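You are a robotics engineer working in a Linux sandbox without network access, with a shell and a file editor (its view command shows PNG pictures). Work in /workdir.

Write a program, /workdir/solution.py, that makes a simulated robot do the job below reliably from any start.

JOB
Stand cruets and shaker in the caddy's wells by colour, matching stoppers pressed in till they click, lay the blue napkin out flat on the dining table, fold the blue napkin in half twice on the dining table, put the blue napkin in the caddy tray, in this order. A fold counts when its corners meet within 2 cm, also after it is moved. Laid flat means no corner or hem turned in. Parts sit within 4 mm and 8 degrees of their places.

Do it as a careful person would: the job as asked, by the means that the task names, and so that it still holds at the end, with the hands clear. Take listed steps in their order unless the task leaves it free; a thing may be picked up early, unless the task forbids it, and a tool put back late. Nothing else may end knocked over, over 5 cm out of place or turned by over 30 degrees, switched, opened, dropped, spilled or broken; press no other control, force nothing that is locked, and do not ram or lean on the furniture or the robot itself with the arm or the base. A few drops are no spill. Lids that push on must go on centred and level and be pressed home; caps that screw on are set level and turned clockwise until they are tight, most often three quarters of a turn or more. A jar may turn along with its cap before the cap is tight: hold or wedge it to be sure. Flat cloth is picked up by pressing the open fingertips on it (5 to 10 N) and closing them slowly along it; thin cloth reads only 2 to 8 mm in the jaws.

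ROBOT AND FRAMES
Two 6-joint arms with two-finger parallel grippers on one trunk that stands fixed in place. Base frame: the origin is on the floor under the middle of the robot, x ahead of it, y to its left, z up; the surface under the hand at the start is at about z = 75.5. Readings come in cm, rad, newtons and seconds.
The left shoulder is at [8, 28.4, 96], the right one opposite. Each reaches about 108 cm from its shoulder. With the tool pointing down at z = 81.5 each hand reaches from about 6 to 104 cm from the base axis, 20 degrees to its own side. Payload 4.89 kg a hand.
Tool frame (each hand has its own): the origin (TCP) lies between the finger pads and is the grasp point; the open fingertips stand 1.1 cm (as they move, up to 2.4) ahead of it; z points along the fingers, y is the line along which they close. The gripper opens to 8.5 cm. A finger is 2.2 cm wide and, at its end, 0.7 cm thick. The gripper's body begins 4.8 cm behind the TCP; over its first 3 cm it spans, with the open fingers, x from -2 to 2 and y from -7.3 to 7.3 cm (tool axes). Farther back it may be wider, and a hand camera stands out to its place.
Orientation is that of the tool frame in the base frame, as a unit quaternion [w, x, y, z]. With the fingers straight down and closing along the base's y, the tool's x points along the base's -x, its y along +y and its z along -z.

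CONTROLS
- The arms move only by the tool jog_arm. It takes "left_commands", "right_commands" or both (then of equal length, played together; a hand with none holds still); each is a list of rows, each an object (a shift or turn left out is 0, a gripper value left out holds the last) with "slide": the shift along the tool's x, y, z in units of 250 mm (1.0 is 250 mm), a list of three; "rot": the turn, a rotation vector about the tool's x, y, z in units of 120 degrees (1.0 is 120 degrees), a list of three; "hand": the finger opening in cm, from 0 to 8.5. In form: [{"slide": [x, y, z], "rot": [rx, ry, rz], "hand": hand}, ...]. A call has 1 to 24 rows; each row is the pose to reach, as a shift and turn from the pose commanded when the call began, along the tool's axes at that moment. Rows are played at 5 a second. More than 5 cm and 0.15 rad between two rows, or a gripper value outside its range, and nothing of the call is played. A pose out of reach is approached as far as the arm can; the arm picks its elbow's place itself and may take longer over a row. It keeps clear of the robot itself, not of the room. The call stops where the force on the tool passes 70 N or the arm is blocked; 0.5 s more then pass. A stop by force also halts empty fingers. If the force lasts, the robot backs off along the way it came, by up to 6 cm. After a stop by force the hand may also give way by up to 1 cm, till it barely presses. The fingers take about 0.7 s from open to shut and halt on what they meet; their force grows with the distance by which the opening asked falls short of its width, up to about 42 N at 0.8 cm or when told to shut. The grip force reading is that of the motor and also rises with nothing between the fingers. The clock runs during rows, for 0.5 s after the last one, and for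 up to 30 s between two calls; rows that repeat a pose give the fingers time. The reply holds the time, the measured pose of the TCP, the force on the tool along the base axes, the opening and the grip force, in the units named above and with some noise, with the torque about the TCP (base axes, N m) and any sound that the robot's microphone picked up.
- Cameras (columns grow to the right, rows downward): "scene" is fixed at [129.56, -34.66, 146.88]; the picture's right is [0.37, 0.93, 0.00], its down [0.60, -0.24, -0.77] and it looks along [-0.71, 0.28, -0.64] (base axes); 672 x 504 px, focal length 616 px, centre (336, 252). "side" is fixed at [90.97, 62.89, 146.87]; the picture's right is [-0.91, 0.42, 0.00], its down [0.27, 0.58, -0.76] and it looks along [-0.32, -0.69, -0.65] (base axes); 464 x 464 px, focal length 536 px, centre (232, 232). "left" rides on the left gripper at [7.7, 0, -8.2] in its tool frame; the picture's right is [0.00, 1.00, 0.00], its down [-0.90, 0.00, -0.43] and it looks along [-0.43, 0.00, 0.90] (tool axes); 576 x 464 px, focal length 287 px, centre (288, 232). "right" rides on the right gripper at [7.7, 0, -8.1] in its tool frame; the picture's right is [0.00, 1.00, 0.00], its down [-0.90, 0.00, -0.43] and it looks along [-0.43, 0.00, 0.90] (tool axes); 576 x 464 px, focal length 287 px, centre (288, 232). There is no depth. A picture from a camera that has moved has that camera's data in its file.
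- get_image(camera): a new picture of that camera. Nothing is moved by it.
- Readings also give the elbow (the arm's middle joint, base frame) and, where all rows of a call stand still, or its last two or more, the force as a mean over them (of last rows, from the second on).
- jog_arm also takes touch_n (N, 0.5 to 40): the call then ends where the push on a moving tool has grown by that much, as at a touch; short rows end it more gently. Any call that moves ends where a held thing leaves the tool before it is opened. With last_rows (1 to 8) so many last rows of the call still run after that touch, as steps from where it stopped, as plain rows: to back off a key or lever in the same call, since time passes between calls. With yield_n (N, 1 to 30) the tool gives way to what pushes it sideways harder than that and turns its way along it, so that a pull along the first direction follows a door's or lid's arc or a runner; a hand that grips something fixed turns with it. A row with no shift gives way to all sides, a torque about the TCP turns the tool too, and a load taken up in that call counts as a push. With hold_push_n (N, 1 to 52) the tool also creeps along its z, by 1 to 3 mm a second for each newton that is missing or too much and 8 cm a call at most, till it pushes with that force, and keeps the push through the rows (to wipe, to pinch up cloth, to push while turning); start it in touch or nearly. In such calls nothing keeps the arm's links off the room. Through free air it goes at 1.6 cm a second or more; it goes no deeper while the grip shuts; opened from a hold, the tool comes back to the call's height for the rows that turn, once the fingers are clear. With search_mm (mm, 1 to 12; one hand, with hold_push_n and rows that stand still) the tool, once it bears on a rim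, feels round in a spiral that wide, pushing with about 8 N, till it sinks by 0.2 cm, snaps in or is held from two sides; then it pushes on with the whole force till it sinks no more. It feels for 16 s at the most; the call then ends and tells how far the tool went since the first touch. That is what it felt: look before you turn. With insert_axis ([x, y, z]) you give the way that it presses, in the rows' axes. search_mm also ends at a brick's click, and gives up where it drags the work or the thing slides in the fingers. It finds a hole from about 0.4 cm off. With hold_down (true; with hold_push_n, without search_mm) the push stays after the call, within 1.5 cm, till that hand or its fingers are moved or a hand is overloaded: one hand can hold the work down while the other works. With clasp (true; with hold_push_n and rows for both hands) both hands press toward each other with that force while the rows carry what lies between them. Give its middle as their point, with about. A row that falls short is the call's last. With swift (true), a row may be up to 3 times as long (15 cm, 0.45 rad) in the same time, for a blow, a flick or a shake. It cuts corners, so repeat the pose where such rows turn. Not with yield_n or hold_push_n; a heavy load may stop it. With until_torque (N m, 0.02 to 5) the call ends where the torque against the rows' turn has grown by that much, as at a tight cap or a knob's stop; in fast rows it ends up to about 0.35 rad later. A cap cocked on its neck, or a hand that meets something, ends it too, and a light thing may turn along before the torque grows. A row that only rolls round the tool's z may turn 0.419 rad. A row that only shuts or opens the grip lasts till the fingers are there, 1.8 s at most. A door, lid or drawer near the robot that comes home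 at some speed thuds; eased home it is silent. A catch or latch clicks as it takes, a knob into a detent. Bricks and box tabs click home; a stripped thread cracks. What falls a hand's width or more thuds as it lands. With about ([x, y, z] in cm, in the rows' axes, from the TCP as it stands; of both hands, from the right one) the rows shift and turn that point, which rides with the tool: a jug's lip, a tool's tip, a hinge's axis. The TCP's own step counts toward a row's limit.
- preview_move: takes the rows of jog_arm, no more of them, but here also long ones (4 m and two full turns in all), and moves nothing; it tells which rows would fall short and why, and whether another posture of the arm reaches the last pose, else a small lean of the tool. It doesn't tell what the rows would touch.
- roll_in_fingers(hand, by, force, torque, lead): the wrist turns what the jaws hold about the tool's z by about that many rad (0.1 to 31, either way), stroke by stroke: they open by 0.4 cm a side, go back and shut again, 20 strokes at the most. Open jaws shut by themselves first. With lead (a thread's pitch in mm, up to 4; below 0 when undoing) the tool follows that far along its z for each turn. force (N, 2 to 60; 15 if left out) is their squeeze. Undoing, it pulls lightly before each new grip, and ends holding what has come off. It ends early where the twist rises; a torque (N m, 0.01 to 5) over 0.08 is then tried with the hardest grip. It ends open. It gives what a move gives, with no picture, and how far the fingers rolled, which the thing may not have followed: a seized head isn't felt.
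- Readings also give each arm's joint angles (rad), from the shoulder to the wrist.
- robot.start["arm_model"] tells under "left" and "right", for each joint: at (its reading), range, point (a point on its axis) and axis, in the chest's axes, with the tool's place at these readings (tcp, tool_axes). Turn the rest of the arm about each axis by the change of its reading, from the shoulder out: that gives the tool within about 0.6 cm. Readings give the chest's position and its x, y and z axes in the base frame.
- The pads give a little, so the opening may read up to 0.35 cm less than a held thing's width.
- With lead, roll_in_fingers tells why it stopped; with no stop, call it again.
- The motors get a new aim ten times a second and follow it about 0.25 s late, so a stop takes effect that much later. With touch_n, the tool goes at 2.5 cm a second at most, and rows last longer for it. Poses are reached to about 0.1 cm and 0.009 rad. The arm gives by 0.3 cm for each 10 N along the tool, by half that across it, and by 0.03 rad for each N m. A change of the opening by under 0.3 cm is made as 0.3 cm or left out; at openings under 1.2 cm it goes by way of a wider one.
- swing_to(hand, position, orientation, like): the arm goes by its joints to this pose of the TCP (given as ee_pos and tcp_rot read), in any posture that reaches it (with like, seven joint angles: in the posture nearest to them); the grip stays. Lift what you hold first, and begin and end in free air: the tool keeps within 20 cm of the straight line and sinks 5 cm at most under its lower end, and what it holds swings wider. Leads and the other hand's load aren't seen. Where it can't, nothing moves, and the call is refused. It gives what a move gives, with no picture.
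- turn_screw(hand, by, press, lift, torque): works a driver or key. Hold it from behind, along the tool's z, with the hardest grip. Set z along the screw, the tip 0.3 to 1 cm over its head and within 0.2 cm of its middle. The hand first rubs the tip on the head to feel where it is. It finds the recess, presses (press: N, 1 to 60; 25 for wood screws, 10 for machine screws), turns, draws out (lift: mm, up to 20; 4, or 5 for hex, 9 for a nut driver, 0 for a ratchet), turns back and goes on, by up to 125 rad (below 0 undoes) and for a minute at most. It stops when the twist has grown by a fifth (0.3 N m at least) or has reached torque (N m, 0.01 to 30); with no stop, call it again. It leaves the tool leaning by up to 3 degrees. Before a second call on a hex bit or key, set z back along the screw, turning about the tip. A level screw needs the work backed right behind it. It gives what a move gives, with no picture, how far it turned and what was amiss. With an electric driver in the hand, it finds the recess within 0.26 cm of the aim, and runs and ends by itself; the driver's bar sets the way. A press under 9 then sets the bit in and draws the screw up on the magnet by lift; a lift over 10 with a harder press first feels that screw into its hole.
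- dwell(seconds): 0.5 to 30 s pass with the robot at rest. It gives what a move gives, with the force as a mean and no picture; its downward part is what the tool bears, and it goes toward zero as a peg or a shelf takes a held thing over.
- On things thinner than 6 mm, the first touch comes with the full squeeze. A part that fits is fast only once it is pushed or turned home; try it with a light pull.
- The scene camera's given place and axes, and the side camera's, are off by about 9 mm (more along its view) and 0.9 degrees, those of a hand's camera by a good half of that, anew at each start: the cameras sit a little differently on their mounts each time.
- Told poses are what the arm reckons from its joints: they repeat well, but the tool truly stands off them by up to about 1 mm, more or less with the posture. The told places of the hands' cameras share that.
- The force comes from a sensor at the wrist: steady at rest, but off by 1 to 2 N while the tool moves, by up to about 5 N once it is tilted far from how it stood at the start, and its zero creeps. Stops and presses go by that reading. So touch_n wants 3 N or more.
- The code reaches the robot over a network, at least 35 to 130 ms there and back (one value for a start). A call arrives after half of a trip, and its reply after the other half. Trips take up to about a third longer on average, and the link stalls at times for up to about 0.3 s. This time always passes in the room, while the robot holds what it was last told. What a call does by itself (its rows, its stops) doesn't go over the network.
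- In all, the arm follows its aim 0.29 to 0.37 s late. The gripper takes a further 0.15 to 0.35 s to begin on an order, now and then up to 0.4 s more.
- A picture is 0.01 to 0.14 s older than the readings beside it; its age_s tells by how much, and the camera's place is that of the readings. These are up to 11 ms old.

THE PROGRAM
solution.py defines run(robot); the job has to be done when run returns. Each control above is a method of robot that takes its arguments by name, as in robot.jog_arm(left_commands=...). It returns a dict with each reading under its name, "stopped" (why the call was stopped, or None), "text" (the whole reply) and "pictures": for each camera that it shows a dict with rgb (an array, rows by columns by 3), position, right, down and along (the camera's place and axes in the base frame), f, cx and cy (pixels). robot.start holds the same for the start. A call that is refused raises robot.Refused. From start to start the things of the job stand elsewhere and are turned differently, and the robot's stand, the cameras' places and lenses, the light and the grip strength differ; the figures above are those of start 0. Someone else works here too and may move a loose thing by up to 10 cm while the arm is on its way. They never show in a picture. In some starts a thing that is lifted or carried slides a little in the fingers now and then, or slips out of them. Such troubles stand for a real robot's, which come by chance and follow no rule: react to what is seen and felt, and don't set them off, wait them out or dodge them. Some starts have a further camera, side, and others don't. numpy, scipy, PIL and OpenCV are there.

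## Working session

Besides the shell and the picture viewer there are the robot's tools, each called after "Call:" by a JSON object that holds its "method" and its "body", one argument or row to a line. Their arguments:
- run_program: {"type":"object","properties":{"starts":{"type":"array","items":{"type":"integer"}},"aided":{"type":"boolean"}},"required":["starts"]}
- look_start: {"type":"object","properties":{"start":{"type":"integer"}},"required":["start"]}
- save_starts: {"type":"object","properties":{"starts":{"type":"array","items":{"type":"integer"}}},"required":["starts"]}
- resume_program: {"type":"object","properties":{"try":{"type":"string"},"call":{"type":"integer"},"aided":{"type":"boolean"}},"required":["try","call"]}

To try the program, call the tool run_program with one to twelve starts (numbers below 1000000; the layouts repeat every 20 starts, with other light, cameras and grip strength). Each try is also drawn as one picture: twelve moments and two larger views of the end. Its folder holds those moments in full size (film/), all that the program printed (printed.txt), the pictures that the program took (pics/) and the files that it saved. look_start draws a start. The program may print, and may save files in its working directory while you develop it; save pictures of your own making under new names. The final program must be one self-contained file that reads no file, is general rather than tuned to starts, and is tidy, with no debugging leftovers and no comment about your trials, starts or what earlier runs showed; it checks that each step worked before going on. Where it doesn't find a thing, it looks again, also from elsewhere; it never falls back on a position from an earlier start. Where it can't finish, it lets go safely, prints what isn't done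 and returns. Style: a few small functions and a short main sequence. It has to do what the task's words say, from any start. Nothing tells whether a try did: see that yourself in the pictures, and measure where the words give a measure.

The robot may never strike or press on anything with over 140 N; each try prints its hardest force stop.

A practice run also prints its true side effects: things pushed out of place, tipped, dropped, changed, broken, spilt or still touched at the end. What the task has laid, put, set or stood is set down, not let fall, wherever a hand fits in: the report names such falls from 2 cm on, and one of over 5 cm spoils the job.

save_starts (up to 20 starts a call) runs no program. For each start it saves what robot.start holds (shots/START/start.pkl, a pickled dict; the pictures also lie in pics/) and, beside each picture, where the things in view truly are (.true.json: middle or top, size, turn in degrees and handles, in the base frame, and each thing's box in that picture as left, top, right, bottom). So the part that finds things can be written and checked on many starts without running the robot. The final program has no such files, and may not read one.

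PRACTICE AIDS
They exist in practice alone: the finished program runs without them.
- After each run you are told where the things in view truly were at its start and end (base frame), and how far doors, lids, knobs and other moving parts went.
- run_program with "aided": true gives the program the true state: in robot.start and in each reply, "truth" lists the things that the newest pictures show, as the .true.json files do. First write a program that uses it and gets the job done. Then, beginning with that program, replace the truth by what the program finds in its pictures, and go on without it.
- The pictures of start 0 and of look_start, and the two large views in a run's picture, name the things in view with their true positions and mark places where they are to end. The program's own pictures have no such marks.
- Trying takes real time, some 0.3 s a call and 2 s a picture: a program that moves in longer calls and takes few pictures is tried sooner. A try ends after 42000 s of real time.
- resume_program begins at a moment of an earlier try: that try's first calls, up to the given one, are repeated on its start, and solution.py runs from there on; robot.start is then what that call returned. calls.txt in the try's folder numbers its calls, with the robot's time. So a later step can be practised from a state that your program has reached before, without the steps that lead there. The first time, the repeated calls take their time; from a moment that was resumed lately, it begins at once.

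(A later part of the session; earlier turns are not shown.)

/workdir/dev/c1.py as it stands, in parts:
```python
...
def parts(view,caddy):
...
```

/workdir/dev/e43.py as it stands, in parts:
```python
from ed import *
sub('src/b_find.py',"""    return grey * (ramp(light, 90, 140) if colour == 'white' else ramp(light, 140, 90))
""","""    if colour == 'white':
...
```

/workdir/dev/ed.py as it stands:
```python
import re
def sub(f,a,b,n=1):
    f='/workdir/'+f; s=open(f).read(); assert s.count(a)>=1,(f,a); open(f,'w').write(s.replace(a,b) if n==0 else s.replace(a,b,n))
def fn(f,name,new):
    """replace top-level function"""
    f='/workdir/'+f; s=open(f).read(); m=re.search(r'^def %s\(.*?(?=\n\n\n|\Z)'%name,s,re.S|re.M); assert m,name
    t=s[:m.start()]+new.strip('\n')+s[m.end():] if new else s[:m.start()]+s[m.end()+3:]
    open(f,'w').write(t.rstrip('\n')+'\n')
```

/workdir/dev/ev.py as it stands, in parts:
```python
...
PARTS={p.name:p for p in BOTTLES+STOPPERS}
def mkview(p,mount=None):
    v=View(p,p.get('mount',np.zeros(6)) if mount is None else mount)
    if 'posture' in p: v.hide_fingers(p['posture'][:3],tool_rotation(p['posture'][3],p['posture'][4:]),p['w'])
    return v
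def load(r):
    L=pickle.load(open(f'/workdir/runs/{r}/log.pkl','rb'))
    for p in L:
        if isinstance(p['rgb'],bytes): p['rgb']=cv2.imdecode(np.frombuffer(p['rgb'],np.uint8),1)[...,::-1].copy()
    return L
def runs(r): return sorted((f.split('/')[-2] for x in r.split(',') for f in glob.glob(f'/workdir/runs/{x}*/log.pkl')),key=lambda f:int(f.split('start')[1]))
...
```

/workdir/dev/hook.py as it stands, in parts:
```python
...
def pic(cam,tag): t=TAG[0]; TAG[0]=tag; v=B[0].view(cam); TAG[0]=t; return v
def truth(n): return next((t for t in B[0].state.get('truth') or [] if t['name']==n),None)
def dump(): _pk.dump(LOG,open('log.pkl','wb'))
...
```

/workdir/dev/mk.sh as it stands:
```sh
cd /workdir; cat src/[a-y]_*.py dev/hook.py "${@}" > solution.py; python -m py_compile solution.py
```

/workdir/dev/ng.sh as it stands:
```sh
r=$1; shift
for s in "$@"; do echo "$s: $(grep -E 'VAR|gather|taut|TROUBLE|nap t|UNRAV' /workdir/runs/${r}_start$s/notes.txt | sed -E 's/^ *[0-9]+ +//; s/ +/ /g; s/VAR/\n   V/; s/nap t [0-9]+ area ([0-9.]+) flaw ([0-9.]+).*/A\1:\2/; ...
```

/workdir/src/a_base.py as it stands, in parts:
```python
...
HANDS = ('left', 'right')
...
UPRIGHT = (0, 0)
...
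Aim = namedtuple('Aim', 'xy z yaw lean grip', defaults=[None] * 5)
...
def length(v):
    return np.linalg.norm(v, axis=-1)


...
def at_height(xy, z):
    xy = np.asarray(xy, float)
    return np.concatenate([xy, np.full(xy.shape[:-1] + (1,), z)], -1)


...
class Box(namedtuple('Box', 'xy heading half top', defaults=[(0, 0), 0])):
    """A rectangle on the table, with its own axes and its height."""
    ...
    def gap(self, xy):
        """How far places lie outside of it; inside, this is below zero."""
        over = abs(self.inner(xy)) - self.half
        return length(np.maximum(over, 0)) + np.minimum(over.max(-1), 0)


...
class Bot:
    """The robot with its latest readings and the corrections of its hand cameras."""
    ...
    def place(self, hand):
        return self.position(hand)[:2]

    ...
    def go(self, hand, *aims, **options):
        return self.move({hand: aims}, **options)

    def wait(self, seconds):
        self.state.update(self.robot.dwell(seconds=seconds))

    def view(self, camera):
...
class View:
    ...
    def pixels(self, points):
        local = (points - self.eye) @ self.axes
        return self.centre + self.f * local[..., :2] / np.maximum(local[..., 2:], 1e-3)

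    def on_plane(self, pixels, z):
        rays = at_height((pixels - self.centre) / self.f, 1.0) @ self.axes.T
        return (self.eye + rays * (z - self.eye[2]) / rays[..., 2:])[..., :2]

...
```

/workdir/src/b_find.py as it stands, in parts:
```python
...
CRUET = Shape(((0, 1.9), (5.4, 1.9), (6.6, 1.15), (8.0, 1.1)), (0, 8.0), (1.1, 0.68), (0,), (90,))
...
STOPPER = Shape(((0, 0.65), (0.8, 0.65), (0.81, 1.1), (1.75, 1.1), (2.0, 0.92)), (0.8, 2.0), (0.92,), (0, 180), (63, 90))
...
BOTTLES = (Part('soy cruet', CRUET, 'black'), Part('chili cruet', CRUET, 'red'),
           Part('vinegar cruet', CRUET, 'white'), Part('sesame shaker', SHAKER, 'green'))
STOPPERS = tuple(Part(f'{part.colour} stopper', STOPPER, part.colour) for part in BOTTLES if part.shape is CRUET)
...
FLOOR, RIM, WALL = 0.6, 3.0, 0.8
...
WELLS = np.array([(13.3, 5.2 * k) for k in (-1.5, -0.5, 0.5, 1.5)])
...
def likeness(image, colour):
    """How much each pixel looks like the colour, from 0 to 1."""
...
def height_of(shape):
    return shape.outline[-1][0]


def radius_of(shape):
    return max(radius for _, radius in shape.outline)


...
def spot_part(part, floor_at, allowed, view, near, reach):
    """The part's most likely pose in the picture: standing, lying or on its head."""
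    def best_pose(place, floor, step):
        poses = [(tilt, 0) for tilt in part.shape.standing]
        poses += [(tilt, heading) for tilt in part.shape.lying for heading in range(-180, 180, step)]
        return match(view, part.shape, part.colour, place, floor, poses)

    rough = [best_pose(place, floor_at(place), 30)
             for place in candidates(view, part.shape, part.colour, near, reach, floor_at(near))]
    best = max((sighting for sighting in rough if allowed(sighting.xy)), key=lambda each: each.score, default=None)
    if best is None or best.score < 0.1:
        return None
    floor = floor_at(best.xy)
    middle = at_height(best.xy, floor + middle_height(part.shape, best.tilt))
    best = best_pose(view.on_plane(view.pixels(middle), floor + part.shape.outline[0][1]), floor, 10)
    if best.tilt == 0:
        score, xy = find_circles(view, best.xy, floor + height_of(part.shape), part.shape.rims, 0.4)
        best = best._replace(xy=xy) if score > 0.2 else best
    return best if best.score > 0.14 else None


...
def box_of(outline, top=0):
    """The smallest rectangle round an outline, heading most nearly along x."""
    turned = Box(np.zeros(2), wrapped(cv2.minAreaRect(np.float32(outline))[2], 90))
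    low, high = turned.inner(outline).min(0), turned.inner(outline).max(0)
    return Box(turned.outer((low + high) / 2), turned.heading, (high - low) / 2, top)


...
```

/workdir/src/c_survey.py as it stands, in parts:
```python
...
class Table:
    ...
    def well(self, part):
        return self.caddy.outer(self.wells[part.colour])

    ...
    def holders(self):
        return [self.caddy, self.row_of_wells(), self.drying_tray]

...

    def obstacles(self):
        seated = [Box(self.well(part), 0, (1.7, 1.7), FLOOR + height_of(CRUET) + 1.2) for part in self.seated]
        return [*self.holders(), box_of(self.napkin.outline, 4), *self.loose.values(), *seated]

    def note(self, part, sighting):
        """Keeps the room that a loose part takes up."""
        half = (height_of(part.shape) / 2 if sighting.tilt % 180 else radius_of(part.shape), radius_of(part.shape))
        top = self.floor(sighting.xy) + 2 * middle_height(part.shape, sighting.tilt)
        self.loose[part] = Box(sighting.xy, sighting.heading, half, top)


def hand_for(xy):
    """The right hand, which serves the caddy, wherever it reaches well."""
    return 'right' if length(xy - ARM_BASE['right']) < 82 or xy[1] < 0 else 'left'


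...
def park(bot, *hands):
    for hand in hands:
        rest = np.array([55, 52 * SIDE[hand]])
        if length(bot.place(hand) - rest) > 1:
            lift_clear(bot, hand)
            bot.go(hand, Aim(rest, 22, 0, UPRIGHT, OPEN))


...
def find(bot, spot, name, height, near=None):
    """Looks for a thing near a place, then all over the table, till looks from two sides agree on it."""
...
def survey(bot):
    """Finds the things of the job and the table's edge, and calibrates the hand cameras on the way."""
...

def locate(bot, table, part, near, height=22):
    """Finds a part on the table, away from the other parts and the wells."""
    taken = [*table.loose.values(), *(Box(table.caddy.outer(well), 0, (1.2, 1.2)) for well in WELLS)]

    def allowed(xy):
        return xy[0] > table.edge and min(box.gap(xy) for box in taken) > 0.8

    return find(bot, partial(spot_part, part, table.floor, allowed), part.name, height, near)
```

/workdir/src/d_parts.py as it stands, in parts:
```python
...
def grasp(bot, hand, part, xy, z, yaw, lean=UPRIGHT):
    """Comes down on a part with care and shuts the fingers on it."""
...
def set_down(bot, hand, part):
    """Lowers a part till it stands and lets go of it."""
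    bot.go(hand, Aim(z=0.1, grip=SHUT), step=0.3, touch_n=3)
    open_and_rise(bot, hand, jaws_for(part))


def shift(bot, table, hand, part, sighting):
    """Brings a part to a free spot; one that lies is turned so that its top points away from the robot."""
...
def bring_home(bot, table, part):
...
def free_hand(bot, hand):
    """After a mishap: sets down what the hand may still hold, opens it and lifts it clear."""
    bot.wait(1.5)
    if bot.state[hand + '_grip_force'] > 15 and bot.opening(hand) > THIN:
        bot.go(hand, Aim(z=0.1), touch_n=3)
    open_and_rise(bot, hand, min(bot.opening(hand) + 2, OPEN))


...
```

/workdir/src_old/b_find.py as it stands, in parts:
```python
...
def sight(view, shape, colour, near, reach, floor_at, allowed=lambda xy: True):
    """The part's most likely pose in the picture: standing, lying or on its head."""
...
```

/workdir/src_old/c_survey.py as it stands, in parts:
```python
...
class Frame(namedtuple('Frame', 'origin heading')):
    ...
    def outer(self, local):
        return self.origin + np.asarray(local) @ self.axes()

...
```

```bash
cd /workdir/dev; cat > e44.py <<'E'
from ed import *
sub('src/b_find.py',"if allowed(sighting.xy)), key","if allowed(view, sighting.xy)), key")
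fn('src/c_survey.py','locate','''
def locate(bot, table, part, near, height=22):
    """Finds a part on the table, where no well or other part lies in the line of sight."""
    taken = [*table.parts(), *(Box(well, 0, (1.2, 1.2), RIM) for well in table.caddy.outer(WELLS))]

    def allowed(view, xy):
        pixel = view.pixels(at_height(xy, 1.5))
        gaps = (box.gap(view.on_plane(pixel, z)) for box in taken for z in np.linspace(1.5, box.top, 5))
        return xy[0] > table.edge and min(gaps) > 0.6

    return find(bot, partial(spot_part, part, table.floor, allowed), part.name, height, near)
''')
sub('src/c_survey.py','''    def obstacles(self):
        seated = [Box(self.well(part), 0, (1.7, 1.7), FLOOR + height_of(CRUET) + 1.2) for part in self.seated]
        return [*self.holders(), box_of(self.napkin.outline, 4), *self.loose.values(), *seated]
''','''    def parts(self):
        seated = [Box(self.well(part), 0, (1.7, 1.7), FLOOR + height_of(CRUET) + 1.2) for part in self.seated]
        return [*self.loose.values(), *seated]

    def obstacles(self):
        return [*self.holders(), box_of(self.napkin.outline, 4), *self.parts()]
''')
E
python e44.py
cat > t11.py <<'E'
import ev
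from ev import *
import re
old={}; exec(re.search(r'def likeness.*?(?=\n\n\n)',open('/tmp/b_old.py').read(),re.S).group(0),ev.__dict__,old)
new=likeness
names=sys.argv[2].split(',')
for r in runs(sys.argv[1])[::int(sys.argv[4])]:
    A=load(r); K={}
    for p in A[:60]:
        for t in p['truth']: K.setdefault(t['name'],t)
    L=[p for p in A if p['cam'] in HANDS and p['tag'].startswith(('loc','survey','flat'))][::int(sys.argv[3])]
    out=[]
    for name in names:
      c=K['caddy tray']; cad=Box(np.array(c['top'][:2]),c['yaw']+90)
      taken=[Box(np.array(t['centre'][:2]),0,(radius_of(PARTS[n].shape),)*2,.55+height_of(PARTS[n].shape)) for n,t in K.items() if n in PARTS and n!=name]+[Box(w,0,(1.2,1.2),RIM) for w in cad.outer(WELLS)]
      def allowed(view,xy):
        pixel=view.pixels(at_height(xy,1.5))
        return xy[0]>44 and min(b.gap(view.on_plane(pixel,z)) for b in taken for z in np.linspace(1.5,b.top,5))>.6
      for lk in (old['likeness'],new)[len(sys.argv)>5:]:
        ev.likeness=lk; part=PARTS[name]; T=[];F=[]
        for p in L:
            v=mkview(p); near=v.on_plane(v.centre,0); xy=np.array(K[name]['centre'][:2])
            s=spot_part(part,lambda q:0.55,allowed,v,near,13)
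            if s and length(s.xy-xy)<1.5: T.append(s.score)
            elif s: F.append('%.2f@%d(%d,%d)'%(s.score,p['n'],*s.xy))
        out.append(f'{len(T)}:{min(T or [0]):.2f} '+' '.join(F))
    print(r,len(L),' | '.join(out),flush=True)
E
timeout 550 python t11.py 043 "black stopper" 3 2
```

```text
043_start2 16 6:0.39  | 6:0.46 0.15@56(81,11) 0.15@62(81,11) 0.16@88(72,0)
043_start7 13 4:0.42 0.14@62(88,54) | 4:0.46 0.14@33(91,37) 0.15@62(87,54)
043_start10 15 6:0.43  | 6:0.46 
043_start13 14 6:0.36  | 6:0.44 0.15@5(71,-53)
043_start16 19 6:0.41  | 6:0.41 0.18@5(73,-47)
043_start18 15 7:0.39  | 7:0.40 0.15@5(73,-31) 0.16@111(75,-15)
```

```bash
cd /workdir/dev; (timeout 560 python t11.py 043 "white stopper,red stopper,sesame shaker" 3 3 n > /tmp/a.txt &  timeout 560 python t11.py 043 "soy cruet,chili cruet,vinegar cruet" 3 3 n > /tmp/b.txt; wait); cat /tmp/a.txt /tmp/b.txt
```

```text
043_start2 16 5:0.48  | 3:0.41  | 7:0.21 
043_start9 18 7:0.39  | 6:0.32  | 8:0.17 
043_start13 14 6:0.52 0.14@5(76,-41) 0.14@35(66,5) 0.15@72(76,-36) 0.16@117(76,-36) | 4:0.39  | 8:0.23 
043_start17 18 8:0.50  | 4:0.28  | 9:0.21 0.43@57(64,32)
043_start2 16 8:0.29  | 9:0.30  | 10:0.35 
043_start9 18 8:0.21 0.17@68(67,11) | 10:0.26  | 11:0.24 0.18@5(76,-41) 0.20@11(49,-48) 0.15@88(74,23) 0.14@111(57,-38)
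043_start13 14 7:0.32 0.24@47(66,10) | 7:0.31  | 6:0.37 0.19@47(50,14) 0.33@53(73,22)
043_start17 18 9:0.26  | 7:0.32  | 9:0.23 
```

```bash
cd /workdir/dev; cat quick.py; grep mount ../runs/037_start2/notes.txt; grep survey ../runs/037_start2/notes.txt; sed -i 's/return best if best.score > 0.14 else None/return best if best.score > 0.19 else None/' ../src/b_find.py
```

```text
def quick(bot):
    T={t['name']:t for t in bot.state['truth']}
    park(bot,*HANDS); pic('scene','s'); T.update({t['name']:t for t in bot.state['truth']})
    pic('left','s'); T.update({t['name']:t for t in bot.state['truth']}); pic('right','s'); T.update({t['name']:t for t in bot.state['truth']})
    c,y=T['caddy tray'],T['yellow drying tray']
    table=Table(Box(np.array(c['top'][:2]),c['yaw']+90,TRAY_HALF+WALL,RIM),Box(np.array(y['centre'][:2]),y['yaw']+90,np.array([12.5,10]),1.1),Cloth(np.array(T['blue napkin']['centre'][:2]),None))
    table.edge=T['dining table']['top'][0]-42.57; TB[0]=table
    tops=[(np.array(T[p.name]['centre'][:2]),.55+height_of(p.shape),p.shape.rims) for p in BOTTLES+STOPPERS if p.name in T]
    calibrate(bot,[tops,[(w,RIM,RING) for w in table.caddy.outer(WELLS)]])
    return table
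  68 mount [0.4, -0.06, 0.05] 0.95
  68 mount [0.16, 0.19, -0.22] 1.0
  74 survey t 128.2 edge 52.4 [72.88, -36.0] 0.0 [73.83, 27.51] [24.8, 19.69] greenredwhiteblack
```

```bash
cd /workdir/dev; cat > x_knock.py <<'E'
def knock(bot,table,part,times,yaw):
    near=table.loose.pop(part).xy
    s=locate(bot,table,part,near); hand=hand_for(s.xy); park(bot,*set(HANDS)-{hand})
    shift(bot,table,hand,part,s); near=bot.place(hand); park(bot,'left')
    s=locate(bot,table,part,near); xy=s.xy
    z=1.2 if part.shape is STOPPER else 2.5
    for k in range(times):
        grasp(bot,'right',part,xy,z-.3*k,0,(45,0))
        bot.go('right',Aim(z=7),Aim(lean=(-45,0)),step=2)
        if k==times-1:
            r=Rotation.from_euler('z',yaw,degrees=True).apply([-45,0,0])
            bot.go('right',Aim(yaw=yaw,lean=r[:2]),step=2)
        set_down(bot,'right',part); bot.go('right',Aim(z=14,lean=UPRIGHT)); bot.wait(2); pic('scene','k'); pic('right','k')
        t=truth(part.name); note('KNOCKED',part.name,t['centre'],t['tilt'],t['yaw']); xy=np.array(t['centre'][:2])
    table.loose[part]=Box(xy,0,(2,2),4)
def run(robot):
    bot=Bot(robot)
    k=int(bot.robot.start['left_ee_pos'][0]*100+bot.robot.start['right_ee_pos'][1]*100)
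    rng=np.random.default_rng(abs(k)); c=int(rng.integers(3))
    try:
        table=survey(bot)
        plan=[(BOTTLES[c],1),(BOTTLES[3],1),(STOPPERS[c],1+int(rng.integers(2)))]
        for part,times in plan:
            try: knock(bot,table,part,times,float(rng.uniform(-80,80)))
            except Trouble:
                for h in HANDS: free_hand(bot,h)
                pic('scene','k'); table.loose[part]=Box(np.array(truth(part.name)['centre'][:2]),0,(2,2),4)
            bring_home(bot,table,part)
        park(bot,*HANDS)
    except Trouble: pass
    finally: dump()
E
sh mk.sh dev/x_knock.py
```

```text
(no output)
```

Call:
{"method": "run_program", "body": {
  "starts": [1,4,6,8,12],
  "aided": true
}}

```text
start 1: the program ran to its end; ended at 691 s after 305 calls; force stops 0; side effects: none; picture: runs/048_start1/film.png
truly, at the start (base frame, cm): table caddy middle [66.2, -32.2, 77.0], turned -87.0 degrees; soy cruet middle [66.9, 27.5, 80.0], turned -94.0 degrees; vinegar cruet middle [75.1, 35.9, 80.0], turned -94.0 degrees; chili cruet middle [74.4, 26.9, 80.0], turned -94.0 degrees; sesame shaker middle [67.6, 36.5, 79.2], turned -94.0 degrees; black stopper middle [60.2, 38.0, 77.0], turned -94.0 degrees; white stopper middle [59.4, 27.0, 77.0], turned -94.0 degrees; red stopper middle [59.8, 32.5, 77.0], turned -94.0 degrees; blue napkin middle [66.5, 2.1, 77.4], its own corners [[57.6, -4.1, 75.7], [60.0, 4.9, 75.6], [64.3, 16.3, 77.3], [77.2, -3.7, 75.6]], 33% lying open; dining table top [85.0, 0.0, 75.5], turned 90.0 degrees; caddy tray top [63.1, -32.3, 76.1], turned -87.0 degrees; yellow drying tray middle [66.8, 32.0, 76.0], turned -94.0 degrees
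truly, at the end (base frame, cm): table caddy middle [66.2, -32.2, 77.0], turned -87.0 degrees; soy cruet middle [75.9, -23.8, 80.1], turned 60.0 degrees; vinegar cruet middle [75.1, 35.9, 80.0], turned -94.0 degrees; chili cruet middle [74.4, 26.9, 80.0], turned -94.0 degrees; sesame shaker middle [76.8, -39.5, 79.3], turned 79.0 degrees; black stopper middle [75.9, -23.8, 84.3], turned 86.0 degrees; white stopper middle [59.4, 27.0, 77.0], turned -94.0 degrees; red stopper middle [59.8, 32.5, 77.0], turned -94.0 degrees; blue napkin middle [66.5, 1.9, 77.1], its own corners [[57.3, -3.6, 75.6], [59.9, 4.6, 75.6], [63.9, 16.2, 76.6], [77.7, -3.6, 75.7]], 34% lying open; dining table top [85.0, 0.0, 75.5], turned 90.0 degrees; caddy tray top [63.1, -32.3, 76.1], turned -87.0 degrees; yellow drying tray middle [66.8, 32.0, 76.0], turned -94.0 degrees

start 4: the program ran to its end; ended at 710 s after 308 calls; force stops 0; side effects: none; picture: runs/048_start4/film.png
truly, at the start (base frame, cm): table caddy middle [65.8, -36.9, 77.0], turned -92.0 degrees; soy cruet middle [65.0, 22.8, 80.0], turned -93.0 degrees; vinegar cruet middle [72.9, 31.5, 80.0], turned -93.0 degrees; chili cruet middle [72.5, 22.5, 80.0], turned -93.0 degrees; sesame shaker middle [65.4, 31.8, 79.2], turned -93.0 degrees; black stopper middle [57.9, 33.2, 77.0], turned -93.0 degrees; white stopper middle [57.4, 22.2, 77.0], turned -93.0 degrees; red stopper middle [57.7, 27.7, 77.0], turned -93.0 degrees; blue napkin middle [66.5, -2.9, 77.4], its own corners [[57.6, -9.1, 75.7], [60.0, -0.1, 75.6], [64.3, 11.3, 77.3], [77.2, -8.7, 75.6]], 33% lying open; dining table top [85.0, -5.0, 75.5], turned 90.0 degrees; caddy tray top [62.7, -36.8, 76.1], turned -92.0 degrees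; yellow drying tray middle [64.7, 27.4, 76.0], turned -93.0 degrees
truly, at the end (base frame, cm): table caddy middle [60.8, -40.8, 77.0], turned -91.0 degrees; soy cruet middle [65.0, 22.8, 80.0], turned -93.0 degrees; vinegar cruet middle [71.1, -38.4, 80.1], turned 77.0 degrees; chili cruet middle [72.5, 22.5, 80.0], turned -93.0 degrees; sesame shaker middle [70.8, -48.9, 79.3], turned 87.0 degrees; black stopper middle [57.9, 33.2, 77.0], turned -93.0 degrees; white stopper middle [71.1, -38.4, 84.3], turned -35.0 degrees; red stopper middle [57.7, 27.7, 77.0], turned -93.0 degrees; blue napkin middle [66.5, -2.9, 77.4], its own corners [[57.6, -9.1, 75.7], [60.0, -0.1, 75.6], [64.3, 11.3, 77.3], [77.2, -8.7, 75.6]], 33% lying open; dining table top [85.0, -5.0, 75.5], turned 90.0 degrees; caddy tray top [57.7, -40.7, 76.1], turned -91.0 degrees; yellow drying tray middle [64.7, 27.4, 76.0], turned -93.0 degrees

start 6: the program ran to its end; ended at 696 s after 316 calls; force stops 0; side effects: none; picture: runs/048_start6/film.png
truly, at the start (base frame, cm): table caddy middle [65.4, -36.8, 77.0], turned -88.0 degrees; soy cruet middle [66.0, 21.6, 80.0], turned -77.0 degrees; vinegar cruet middle [71.4, 32.0, 80.0], turned -77.0 degrees; chili cruet middle [73.4, 23.2, 80.0], turned -77.0 degrees; sesame shaker middle [64.1, 30.3, 79.2], turned -77.0 degrees; black stopper middle [56.5, 29.7, 77.0], turned -77.0 degrees; white stopper middle [58.9, 18.9, 77.0], turned -77.0 degrees; red stopper middle [57.7, 24.3, 77.0], turned -77.0 degrees; blue napkin middle [66.5, -2.9, 77.4], its own corners [[57.6, -9.1, 75.7], [60.0, -0.1, 75.6], [64.3, 11.3, 77.3], [77.2, -8.7, 75.6]], 33% lying open; dining table top [85.0, -5.0, 75.5], turned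 90.0 degrees; caddy tray top [62.3, -36.9, 76.1], turned -88.0 degrees; yellow drying tray middle [64.6, 25.8, 76.0], turned -77.0 degrees
truly, at the end (base frame, cm): table caddy middle [65.4, -36.8, 77.0], turned -88.0 degrees; soy cruet middle [66.0, 21.6, 80.0], turned -77.0 degrees; vinegar cruet middle [75.6, -33.9, 80.1], turned 104.0 degrees; chili cruet middle [73.4, 23.2, 80.0], turned -77.0 degrees; sesame shaker middle [75.9, -44.4, 79.3], turned 103.0 degrees; black stopper middle [56.5, 29.7, 77.0], turned -77.0 degrees; white stopper middle [75.6, -33.9, 84.3], turned 105.0 degrees; red stopper middle [57.7, 24.3, 77.0], turned -77.0 degrees; blue napkin middle [66.5, -2.9, 77.4], its own corners [[57.6, -9.1, 75.7], [60.0, -0.1, 75.6], [64.3, 11.3, 77.3], [77.2, -8.7, 75.6]], 33% lying open; dining table top [85.0, -5.0, 75.5], turned 90.0 degrees; caddy tray top [62.3, -36.9, 76.1], turned -88.0 degrees; yellow drying tray middle [64.6, 25.8, 76.0], turned -77.0 degrees

start 8: the program ran to its end; ended at 654 s after 290 calls; force stops 0; side effects: none; picture: runs/048_start8/film.png
truly, at the start (base frame, cm): table caddy middle [76.0, -41.0, 77.0], turned -90.0 degrees; soy cruet middle [76.2, 16.9, 80.0], turned -94.0 degrees; vinegar cruet middle [84.3, 25.4, 80.0], turned -94.0 degrees; chili cruet middle [83.7, 16.4, 80.0], turned -94.0 degrees; sesame shaker middle [76.8, 25.9, 79.2], turned -94.0 degrees; black stopper middle [69.3, 27.3, 77.0], turned -94.0 degrees; white stopper middle [68.7, 16.4, 77.0], turned -94.0 degrees; red stopper middle [69.0, 21.9, 77.0], turned -94.0 degrees; blue napkin middle [76.5, -7.9, 77.4], its own corners [[67.6, -14.1, 75.7], [70.0, -5.1, 75.6], [74.3, 6.3, 77.3], [87.2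, -13.7, 75.6]], 33% lying open; dining table top [95.0, -10.0, 75.5], turned 90.0 degrees; caddy tray top [72.9, -41.0, 76.1], turned -90.0 degrees; yellow drying tray middle [76.0, 21.4, 76.0], turned -94.0 degrees
truly, at the end (base frame, cm): table caddy middle [76.0, -41.0, 77.0], turned -90.0 degrees; soy cruet middle [76.2, 16.9, 80.0], turned -94.0 degrees; vinegar cruet middle [86.3, -38.4, 80.1], turned 55.0 degrees; chili cruet middle [83.7, 16.4, 80.0], turned -94.0 degrees; sesame shaker middle [86.2, -48.9, 79.3], turned -82.0 degrees; black stopper middle [69.3, 27.3, 77.0], turned -94.0 degrees; white stopper middle [86.3, -38.4, 84.3], turned -91.0 degrees; red stopper middle [69.0, 21.9, 77.0], turned -94.0 degrees; blue napkin middle [76.5, -7.9, 77.4], its own corners [[67.6, -14.1, 75.7], [70.0, -5.1, 75.6], [74.3, 6.3, 77.3], [87.2, -13.7, 75.6]], 33% lying open; dining table top [95.0, -10.0, 75.5], turned 90.0 degrees; caddy tray top [72.9, -41.0, 76.1], turned -90.0 degrees; yellow drying tray middle [76.0, 21.4, 76.0], turned -94.0 degrees

start 12: the program ran to its end; ended at 770 s after 323 calls; force stops 0; side effects: none; picture: runs/048_start12/film.png
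truly, at the start (base frame, cm): table caddy middle [70.0, -27.4, 77.0], turned -95.0 degrees; soy cruet middle [68.0, 32.0, 80.0], turned -116.0 degrees; vinegar cruet middle [78.7, 36.8, 80.0], turned -116.0 degrees; chili cruet middle [74.8, 28.7, 80.0], turned -116.0 degrees; sesame shaker middle [71.9, 40.1, 79.2], turned -116.0 degrees; black stopper middle [65.6, 44.3, 77.0], turned -116.0 degrees; white stopper middle [60.8, 34.4, 77.0], turned -116.0 degrees; red stopper middle [63.2, 39.3, 77.0], turned -116.0 degrees; blue napkin middle [71.5, 7.1, 77.4], its own corners [[62.6, 0.9, 75.7], [65.0, 9.9, 75.6], [69.3, 21.3, 77.3], [82.2, 1.3, 75.6]], 33% lying open; dining table top [90.0, 5.0, 75.5], turned 90.0 degrees; caddy tray top [66.9, -27.2, 76.1], turned -95.0 degrees; yellow drying tray middle [69.5, 36.3, 76.0], turned -116.0 degrees
truly, at the end (base frame, cm): table caddy middle [70.4, -27.3, 77.0], turned -96.0 degrees; soy cruet middle [68.0, 32.0, 80.0], turned -116.0 degrees; vinegar cruet middle [80.9, -25.9, 80.1], turned 16.0 degrees; chili cruet middle [74.8, 28.7, 80.0], turned -116.0 degrees; sesame shaker middle [79.7, -36.1, 79.3], turned 6.0 degrees; black stopper middle [65.6, 44.3, 77.0], turned -116.0 degrees; white stopper middle [80.9, -25.9, 84.3], turned -47.0 degrees; red stopper middle [63.2, 39.3, 77.0], turned -116.0 degrees; blue napkin middle [71.5, 7.2, 77.4], its own corners [[62.6, 0.9, 75.7], [65.0, 9.9, 75.6], [69.3, 21.3, 77.3], [82.2, 1.3, 75.6]], 33% lying open; dining table top [90.0, 5.0, 75.5], turned 90.0 degrees; caddy tray top [67.3, -26.9, 76.1], turned -96.0 degrees; yellow drying tray middle [69.5, 36.3, 76.0], turned -116.0 degrees
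```

```bash
cd /workdir/dev; for s in 1 4 6 8 12; do echo "== $s"; grep -vE 'mount|HEARD snap' ../runs/048_start$s/notes.txt | sed -E 's/ +/ /g; s/, /,/g' | cut -c1-110 | awk '/ left 0/ && $7==0 {next} {print}'; done
```

```text
== 1
 73 survey t 143.8 edge 42.42 [62.92,-32.34] 3.0 [66.35,32.31] [24.85,19.86] greenredwhiteblack
 104 KNOCKED soy cruet [63.3,-16.4,77.4] 90 -81.0
 108 soy cruet right 0.31 [63.28,-16.33] 90 -170 ([-0.02,0.07],90)
 119 soy cruet right 0.38 [64.39,-14.87] 90 40 ([-0.21,0.13],90)
 130 soy cruet right 0.35 [64.58,-15.14] 90 0 ([-0.12,-0.14],90)
 141 soy cruet right 0.38 [63.29,-15.07] 0 0 ([-0.11,-0.07],0)
 152 in True 0.06 [-0.11,-0.05] 
 186 KNOCKED sesame shaker [64.6,-14.1,77.4] 90 -168.0
 190 sesame shaker right 0.48 [64.44,-14.08] 90 100 ([-0.16,0.02],90)
 201 sesame shaker right 0.44 [64.74,-14.66] 90 0 ([0.04,-0.06],90)
 212 sesame shaker right 0.47 [63.6,-14.69] 0 0 ([-0.1,-0.09],0)
 220 in True 0.0 [0.07,-0.02] 
 254 KNOCKED black stopper [65.2,-14.7,76.6] 90 -133.0
 258 black stopper right 0.38 [65.08,-14.77] 90 140 ([-0.12,-0.07],90)
 269 black stopper right 0.45 [64.41,-15.11] 90 50 ([-0.09,-0.01],90)
 280 black stopper right 0.45 [64.32,-14.87] 90 0 ([-0.08,-0.07],90)
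 291 black stopper right 0.49 [64.28,-14.7] 0 0 ([-0.02,-0.0],0)
 299 in True 0.1 [0.02,0.0] 
 301 press snap
== 4
 70 survey t 139.0 edge 42.49 [62.74,-36.78] -1.5 [64.69,27.02] [24.14,19.34] greenredwhiteblack
 101 KNOCKED vinegar cruet [66.5,-21.4,77.4] 90 -31.0
 105 vinegar cruet right 0.70 [66.62,-21.44] 90 -120 ([0.12,-0.04],90)
 116 vinegar cruet right 0.68 [66.79,-19.91] 90 0 ([0.19,-0.01],90)
 127 vinegar cruet right 0.55 [65.81,-19.96] 0 0 ([0.11,-0.06],0)
 142 in True 0.03 [0.01,0.06] 
 176 KNOCKED sesame shaker [65.6,-20.6,77.4] 90 -130.0
 180 sesame shaker right 0.39 [65.74,-20.61] 90 140 ([0.14,-0.01],90)
 191 sesame shaker right 0.39 [66.35,-20.77] 90 40 ([0.15,-0.07],90)
 202 sesame shaker right 0.35 [66.28,-20.73] 90 10 ([0.28,0.07],90)
 213 sesame shaker right 0.34 [65.1,-20.65] 0 0 ([0.1,-0.05],0)
 221 in True 0.01 [-0.01,-0.01] 
 254 KNOCKED white stopper [66.4,-19.7,76.6] 90 -90.0
 266 KNOCKED white stopper [66.3,-19.6,76.5] 180 -139.0
 270 white stopper right 0.66 [66.35,-19.67] 180 0 ([0.05,-0.07],180)
 281 white stopper right 0.55 [66.24,-19.81] 90 0 ([0.14,-0.11],90)
 292 white stopper right 0.74 [66.24,-19.76] 0 0 ([0.14,0.04],0)
 300 in True 0.17 [0.08,0.04] 
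 304 press snap
== 6
 75 survey t 147.0 edge 42.43 [62.38,-36.96] 2.0 [64.94,25.69] [24.51,20.02] greenredwhiteblack
 106 KNOCKED vinegar cruet [60.2,-19.6,77.4] 90 -96.0
 110 vinegar cruet right 0.59 [60.28,-19.52] 90 170 ([0.08,0.08],90)
 121 vinegar cruet right 0.63 [61.98,-19.66] 90 40 ([0.18,-0.06],90)
 132 vinegar cruet right 0.66 [61.77,-19.74] 90 0 ([0.17,-0.04],90)
 143 vinegar cruet right 0.55 [60.44,-19.82] 0 0 ([0.04,0.08],0)
 154 in True 0.04 [-0.03,-0.01] 
 188 KNOCKED sesame shaker [61.0,-19.2,77.4] 90 -118.0
 192 sesame shaker right 0.41 [61.12,-19.09] 90 150 ([0.12,0.11],90)
 203 sesame shaker right 0.37 [61.73,-19.39] 90 50 ([-0.07,0.11],90)
 214 sesame shaker right 0.39 [61.91,-19.46] 90 0 ([0.21,0.14],90)
 225 sesame shaker right 0.40 [60.67,-19.47] 0 0 ([-0.03,0.03],0)
 233 in True 0.05 [-0.0,-0.08] 
 263 KNOCKED white stopper [62.1,-19.9,76.6] 90 -80.0
 267 white stopper right 0.52 [62.18,-19.9] 90 -170 ([0.08,-0.0],90)
 278 white stopper right 0.52 [61.5,-19.75] 90 40 ([0.1,0.05],90)
 289 white stopper right 0.53 [61.43,-19.98] 90 0 ([0.13,0.02],90)
 300 white stopper right 0.73 [61.46,-20.08] 0 0 ([0.06,0.02],0)
 308 in True 0.18 [-0.02,0.02] 
 312 press snap
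== 8
 74 survey t 148.4 edge 52.43 [72.88,-41.16] 0.0 [75.97,21.55] [25.01,19.88] greenredwhiteblack
 104 KNOCKED vinegar cruet [66.3,5.6,77.4] 90 -111.0
 108 vinegar cruet right 0.60 [66.3,5.53] 90 160 ([-0.0,-0.07],90)
 119 vinegar cruet right 0.65 [67.05,5.77] 90 40 ([0.15,0.07],90)
 130 vinegar cruet right 0.63 [67.38,5.47] 90 0 ([0.08,-0.03],90)
 141 vinegar cruet right 0.61 [65.55,5.38] 0 0 ([-0.05,-0.02],0)
 150 in True -0.02 [0.01,-0.03] 
 161 TROUBLE the sesame shaker is not in the fingers
 172 sesame shaker left 0.38 [86.56,24.8] 90 -10 ([0.06,-0.0],90)
 185 sesame shaker right 0.35 [67.57,6.27] 90 0 ([0.07,-0.03],90)
 196 sesame shaker right 0.44 [65.77,6.14] 0 0 ([-0.03,0.04],0)
 205 in True 0.03 [-0.03,0.03] 
 237 KNOCKED white stopper [67.7,5.2,76.6] 90 -91.0
 249 KNOCKED white stopper [67.3,4.9,76.5] 180 -60.0
 253 white stopper right 0.67 [67.28,4.92] 180 0 ([-0.02,0.02],180)
 264 white stopper right 0.51 [66.27,4.14] 63 -20 ([-0.03,-0.06],63)
 275 white stopper right 0.67 [66.26,4.14] 0 0 ([0.16,-0.06],0)
 284 in True 0.03 [0.04,-0.02] 
 286 press snap
== 12
 71 survey t 141.4 edge 47.44 [67.0,-27.24] -4.5 [69.09,36.77] [24.59,20.26] greenredwhiteblack
 102 KNOCKED vinegar cruet [73.1,-12.2,77.4] 90 -81.0
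 106 vinegar cruet right 0.60 [73.28,-12.25] 90 -170 ([0.18,-0.05],90)
 117 vinegar cruet right 0.60 [74.34,-11.31] 90 40 ([0.24,-0.11],90)
 128 vinegar cruet right 0.60 [74.27,-11.24] 90 0 ([0.37,-0.04],90)
 139 vinegar cruet right 0.55 [72.55,-11.5] 0 0 ([0.15,0.0],0)
 147 in True -0.01 [-0.05,-0.03] 
 181 KNOCKED sesame shaker [75.7,-13.0,77.4] 90 -31.0
 185 sesame shaker right 0.45 [75.86,-13.12] 90 -120 ([0.16,-0.12],90)
 196 sesame shaker right 0.35 [74.0,-10.97] 0 0 ([-0.1,0.13],90)
 199 STOP stopped in row 1 (right hand): the held thing left the tool; the commanded pose is now the [54.86,51
 199 TROUBLE stopped in row 1 (right hand): the held thing left the tool; the commanded pose is now the measur
 206 sesame shaker right 0.35 [75.95,-11.24] 90 0 ([0.25,0.06],90)
 217 sesame shaker right 0.33 [74.19,-11.29] 0 0 ([0.19,0.01],0)
 226 in True -0.06 [0.04,0.04] 
 259 KNOCKED white stopper [70.3,-10.7,76.6] 90 -88.0
 271 KNOCKED white stopper [70.2,-10.5,76.5] 180 -104.0
 275 white stopper right 0.55 [70.31,-10.48] 180 0 ([0.11,0.02],180)
 279 STOP stopped in row 8 (right hand): the held thing left the tool; the commanded pose is now the [55.07,52
 279 TROUBLE stopped in row 8 (right hand): the held thing left the tool; the commanded pose is now the measur
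 286 white stopper right 0.46 [73.31,-11.96] 63 -100 ([0.11,-0.06],63)
 297 white stopper right 0.48 [69.96,-9.82] 63 10 ([0.16,-0.02],63)
 308 white stopper right 0.71 [69.99,-9.82] 0 0 ([0.19,0.08],0)
 316 in True 0.1 [-0.02,0.02] 
 319 press snap
```

```bash
cd /workdir/dev; sh mk.sh; cat > fin.sh <<'E'
# very compact whole-run notes
r=$1; shift
for s in "$@"; do echo "== $s $(cat /workdir/runs/${r}_start$s/printed.txt | head -3)"; awk '
/ mount /{ if ($NF<0.85) print; next }
/ survey t /{ printf "survey %s edge %s | ", $4,$6; next }
/ (left|right) 0\.[0-9][0-9] \[/{ n[$2 $3]++; if (n[$2 $3]>2 || $8!=0) printf "%s:%s %s %s tilt%s | ",$1,$2,$3,$4,$8; next }
/in True/{ if ($4>0.3 || $4<-0.3) printf "%s | ",$0; next }
/press snap/{next}
/HEARD snap/{next}
/ post /{next}
/ pre R/{next}
/true open/{next}
/ shake /{next}
/STOP/{next}
/ nap t /{ printf "%s:t%s A%s F%s | ", $1,$4,$6,$8; next }
/gather/{ gsub(/\[[0-9. ,-]*\],/,""); gsub(/[][(),\x27]/,""); $1=""; $2="g"; printf "%s | ",$0; next }
/MAX/{ printf "%s %s | ",$2,$4; next }
/scoop/{ printf "sc %s | ",$3; next }
/TROUBLE/{ printf "%s | ",substr($0,1,70); next }
{printf "%s | ",$0}
END{print ""}' /workdir/runs/${r}_start$s/notes.txt | sed -E 's/ +/ /g'; done
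E
sh fin.sh 043 13 17
```

```text
== 13 
 0 VAR [21, 1.3, 10] | survey 172.0 edge 42.44 | 88:t181 A0.33 F10.28 | g r 0.25 l 0.25 | 96 taut 22.35 | 108:t237 A0.94 F1.69 | 119:t264 A1.0 F0.67 | g l 0.25 r 0.19 | sc 0.19 | 137 TROUBLE an arm did not get to where it was sent | 138 UNRAVEL ['left'] | 140 TROUBLE an arm did not get to where it was sent | 141 UNRAVEL ['left'] | 143 TROUBLE an arm did not get to where it was sent | 144 UNRAVEL ['left'] | 146 TROUBLE an arm did not get to where it was sent | 147 UNRAVEL ['left'] | 149 TROUBLE an arm did not get to where it was sent | 150 UNRAVEL ['left'] | 152 TROUBLE an arm did not get to where it was sent | 153 UNRAVEL ['left'] | 155 TROUBLE an arm did not get to where it was sent | 156 UNRAVEL ['left'] | 158 TROUBLE an arm did not get to where it was sent | 
== 17 
 0 VAR [21, 3, 10] | survey 162.9 edge 42.42 | 89:t172 A0.32 F10.39 | g r 0.31 l 0.19 | 97 taut 22.36 | 109:t228 A0.88 F4.27 | 125:t271 A0.91 F1.43 | 141:t311 A0.97 F0.63 | 152:t338 A0.97 F0.57 | g l 0.43 r 0.36 | 160 taut 24.2 | 172:t393 A0.93 F1.72 | 188:t435 A0.98 F0.54 | g l 0.29 r 0.29 | sc 0.19 | 213:t511 A0.25 F0.77 | true 1.0 | pre 1.0 | sc 0.31 | 224 ST held G1.9 [[-6.5, 5.2, 3.8], [-6.4, 5.1, 3.9], [-6.6, 5.0, 4.0], [-6.2, 6.5, 2.9]] | 224 F [0.8, -1.8, 2.8] | 226 ST open G1.1 [[-7.4, 6.9, 3.1], [-7.2, 6.8, 3.3], [-7.2, 6.8, 3.4], [-7.0, 7.3, 2.4]] | 229 ST free G0.9 [[-8.1, 8.3, 0.5], [-7.9, 8.1, 0.6], [-7.7, 8.0, 0.9], [-7.7, 8.4, 0.1]] | 233:t550 A0.26 F0.41 | true 0.9 | 
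```

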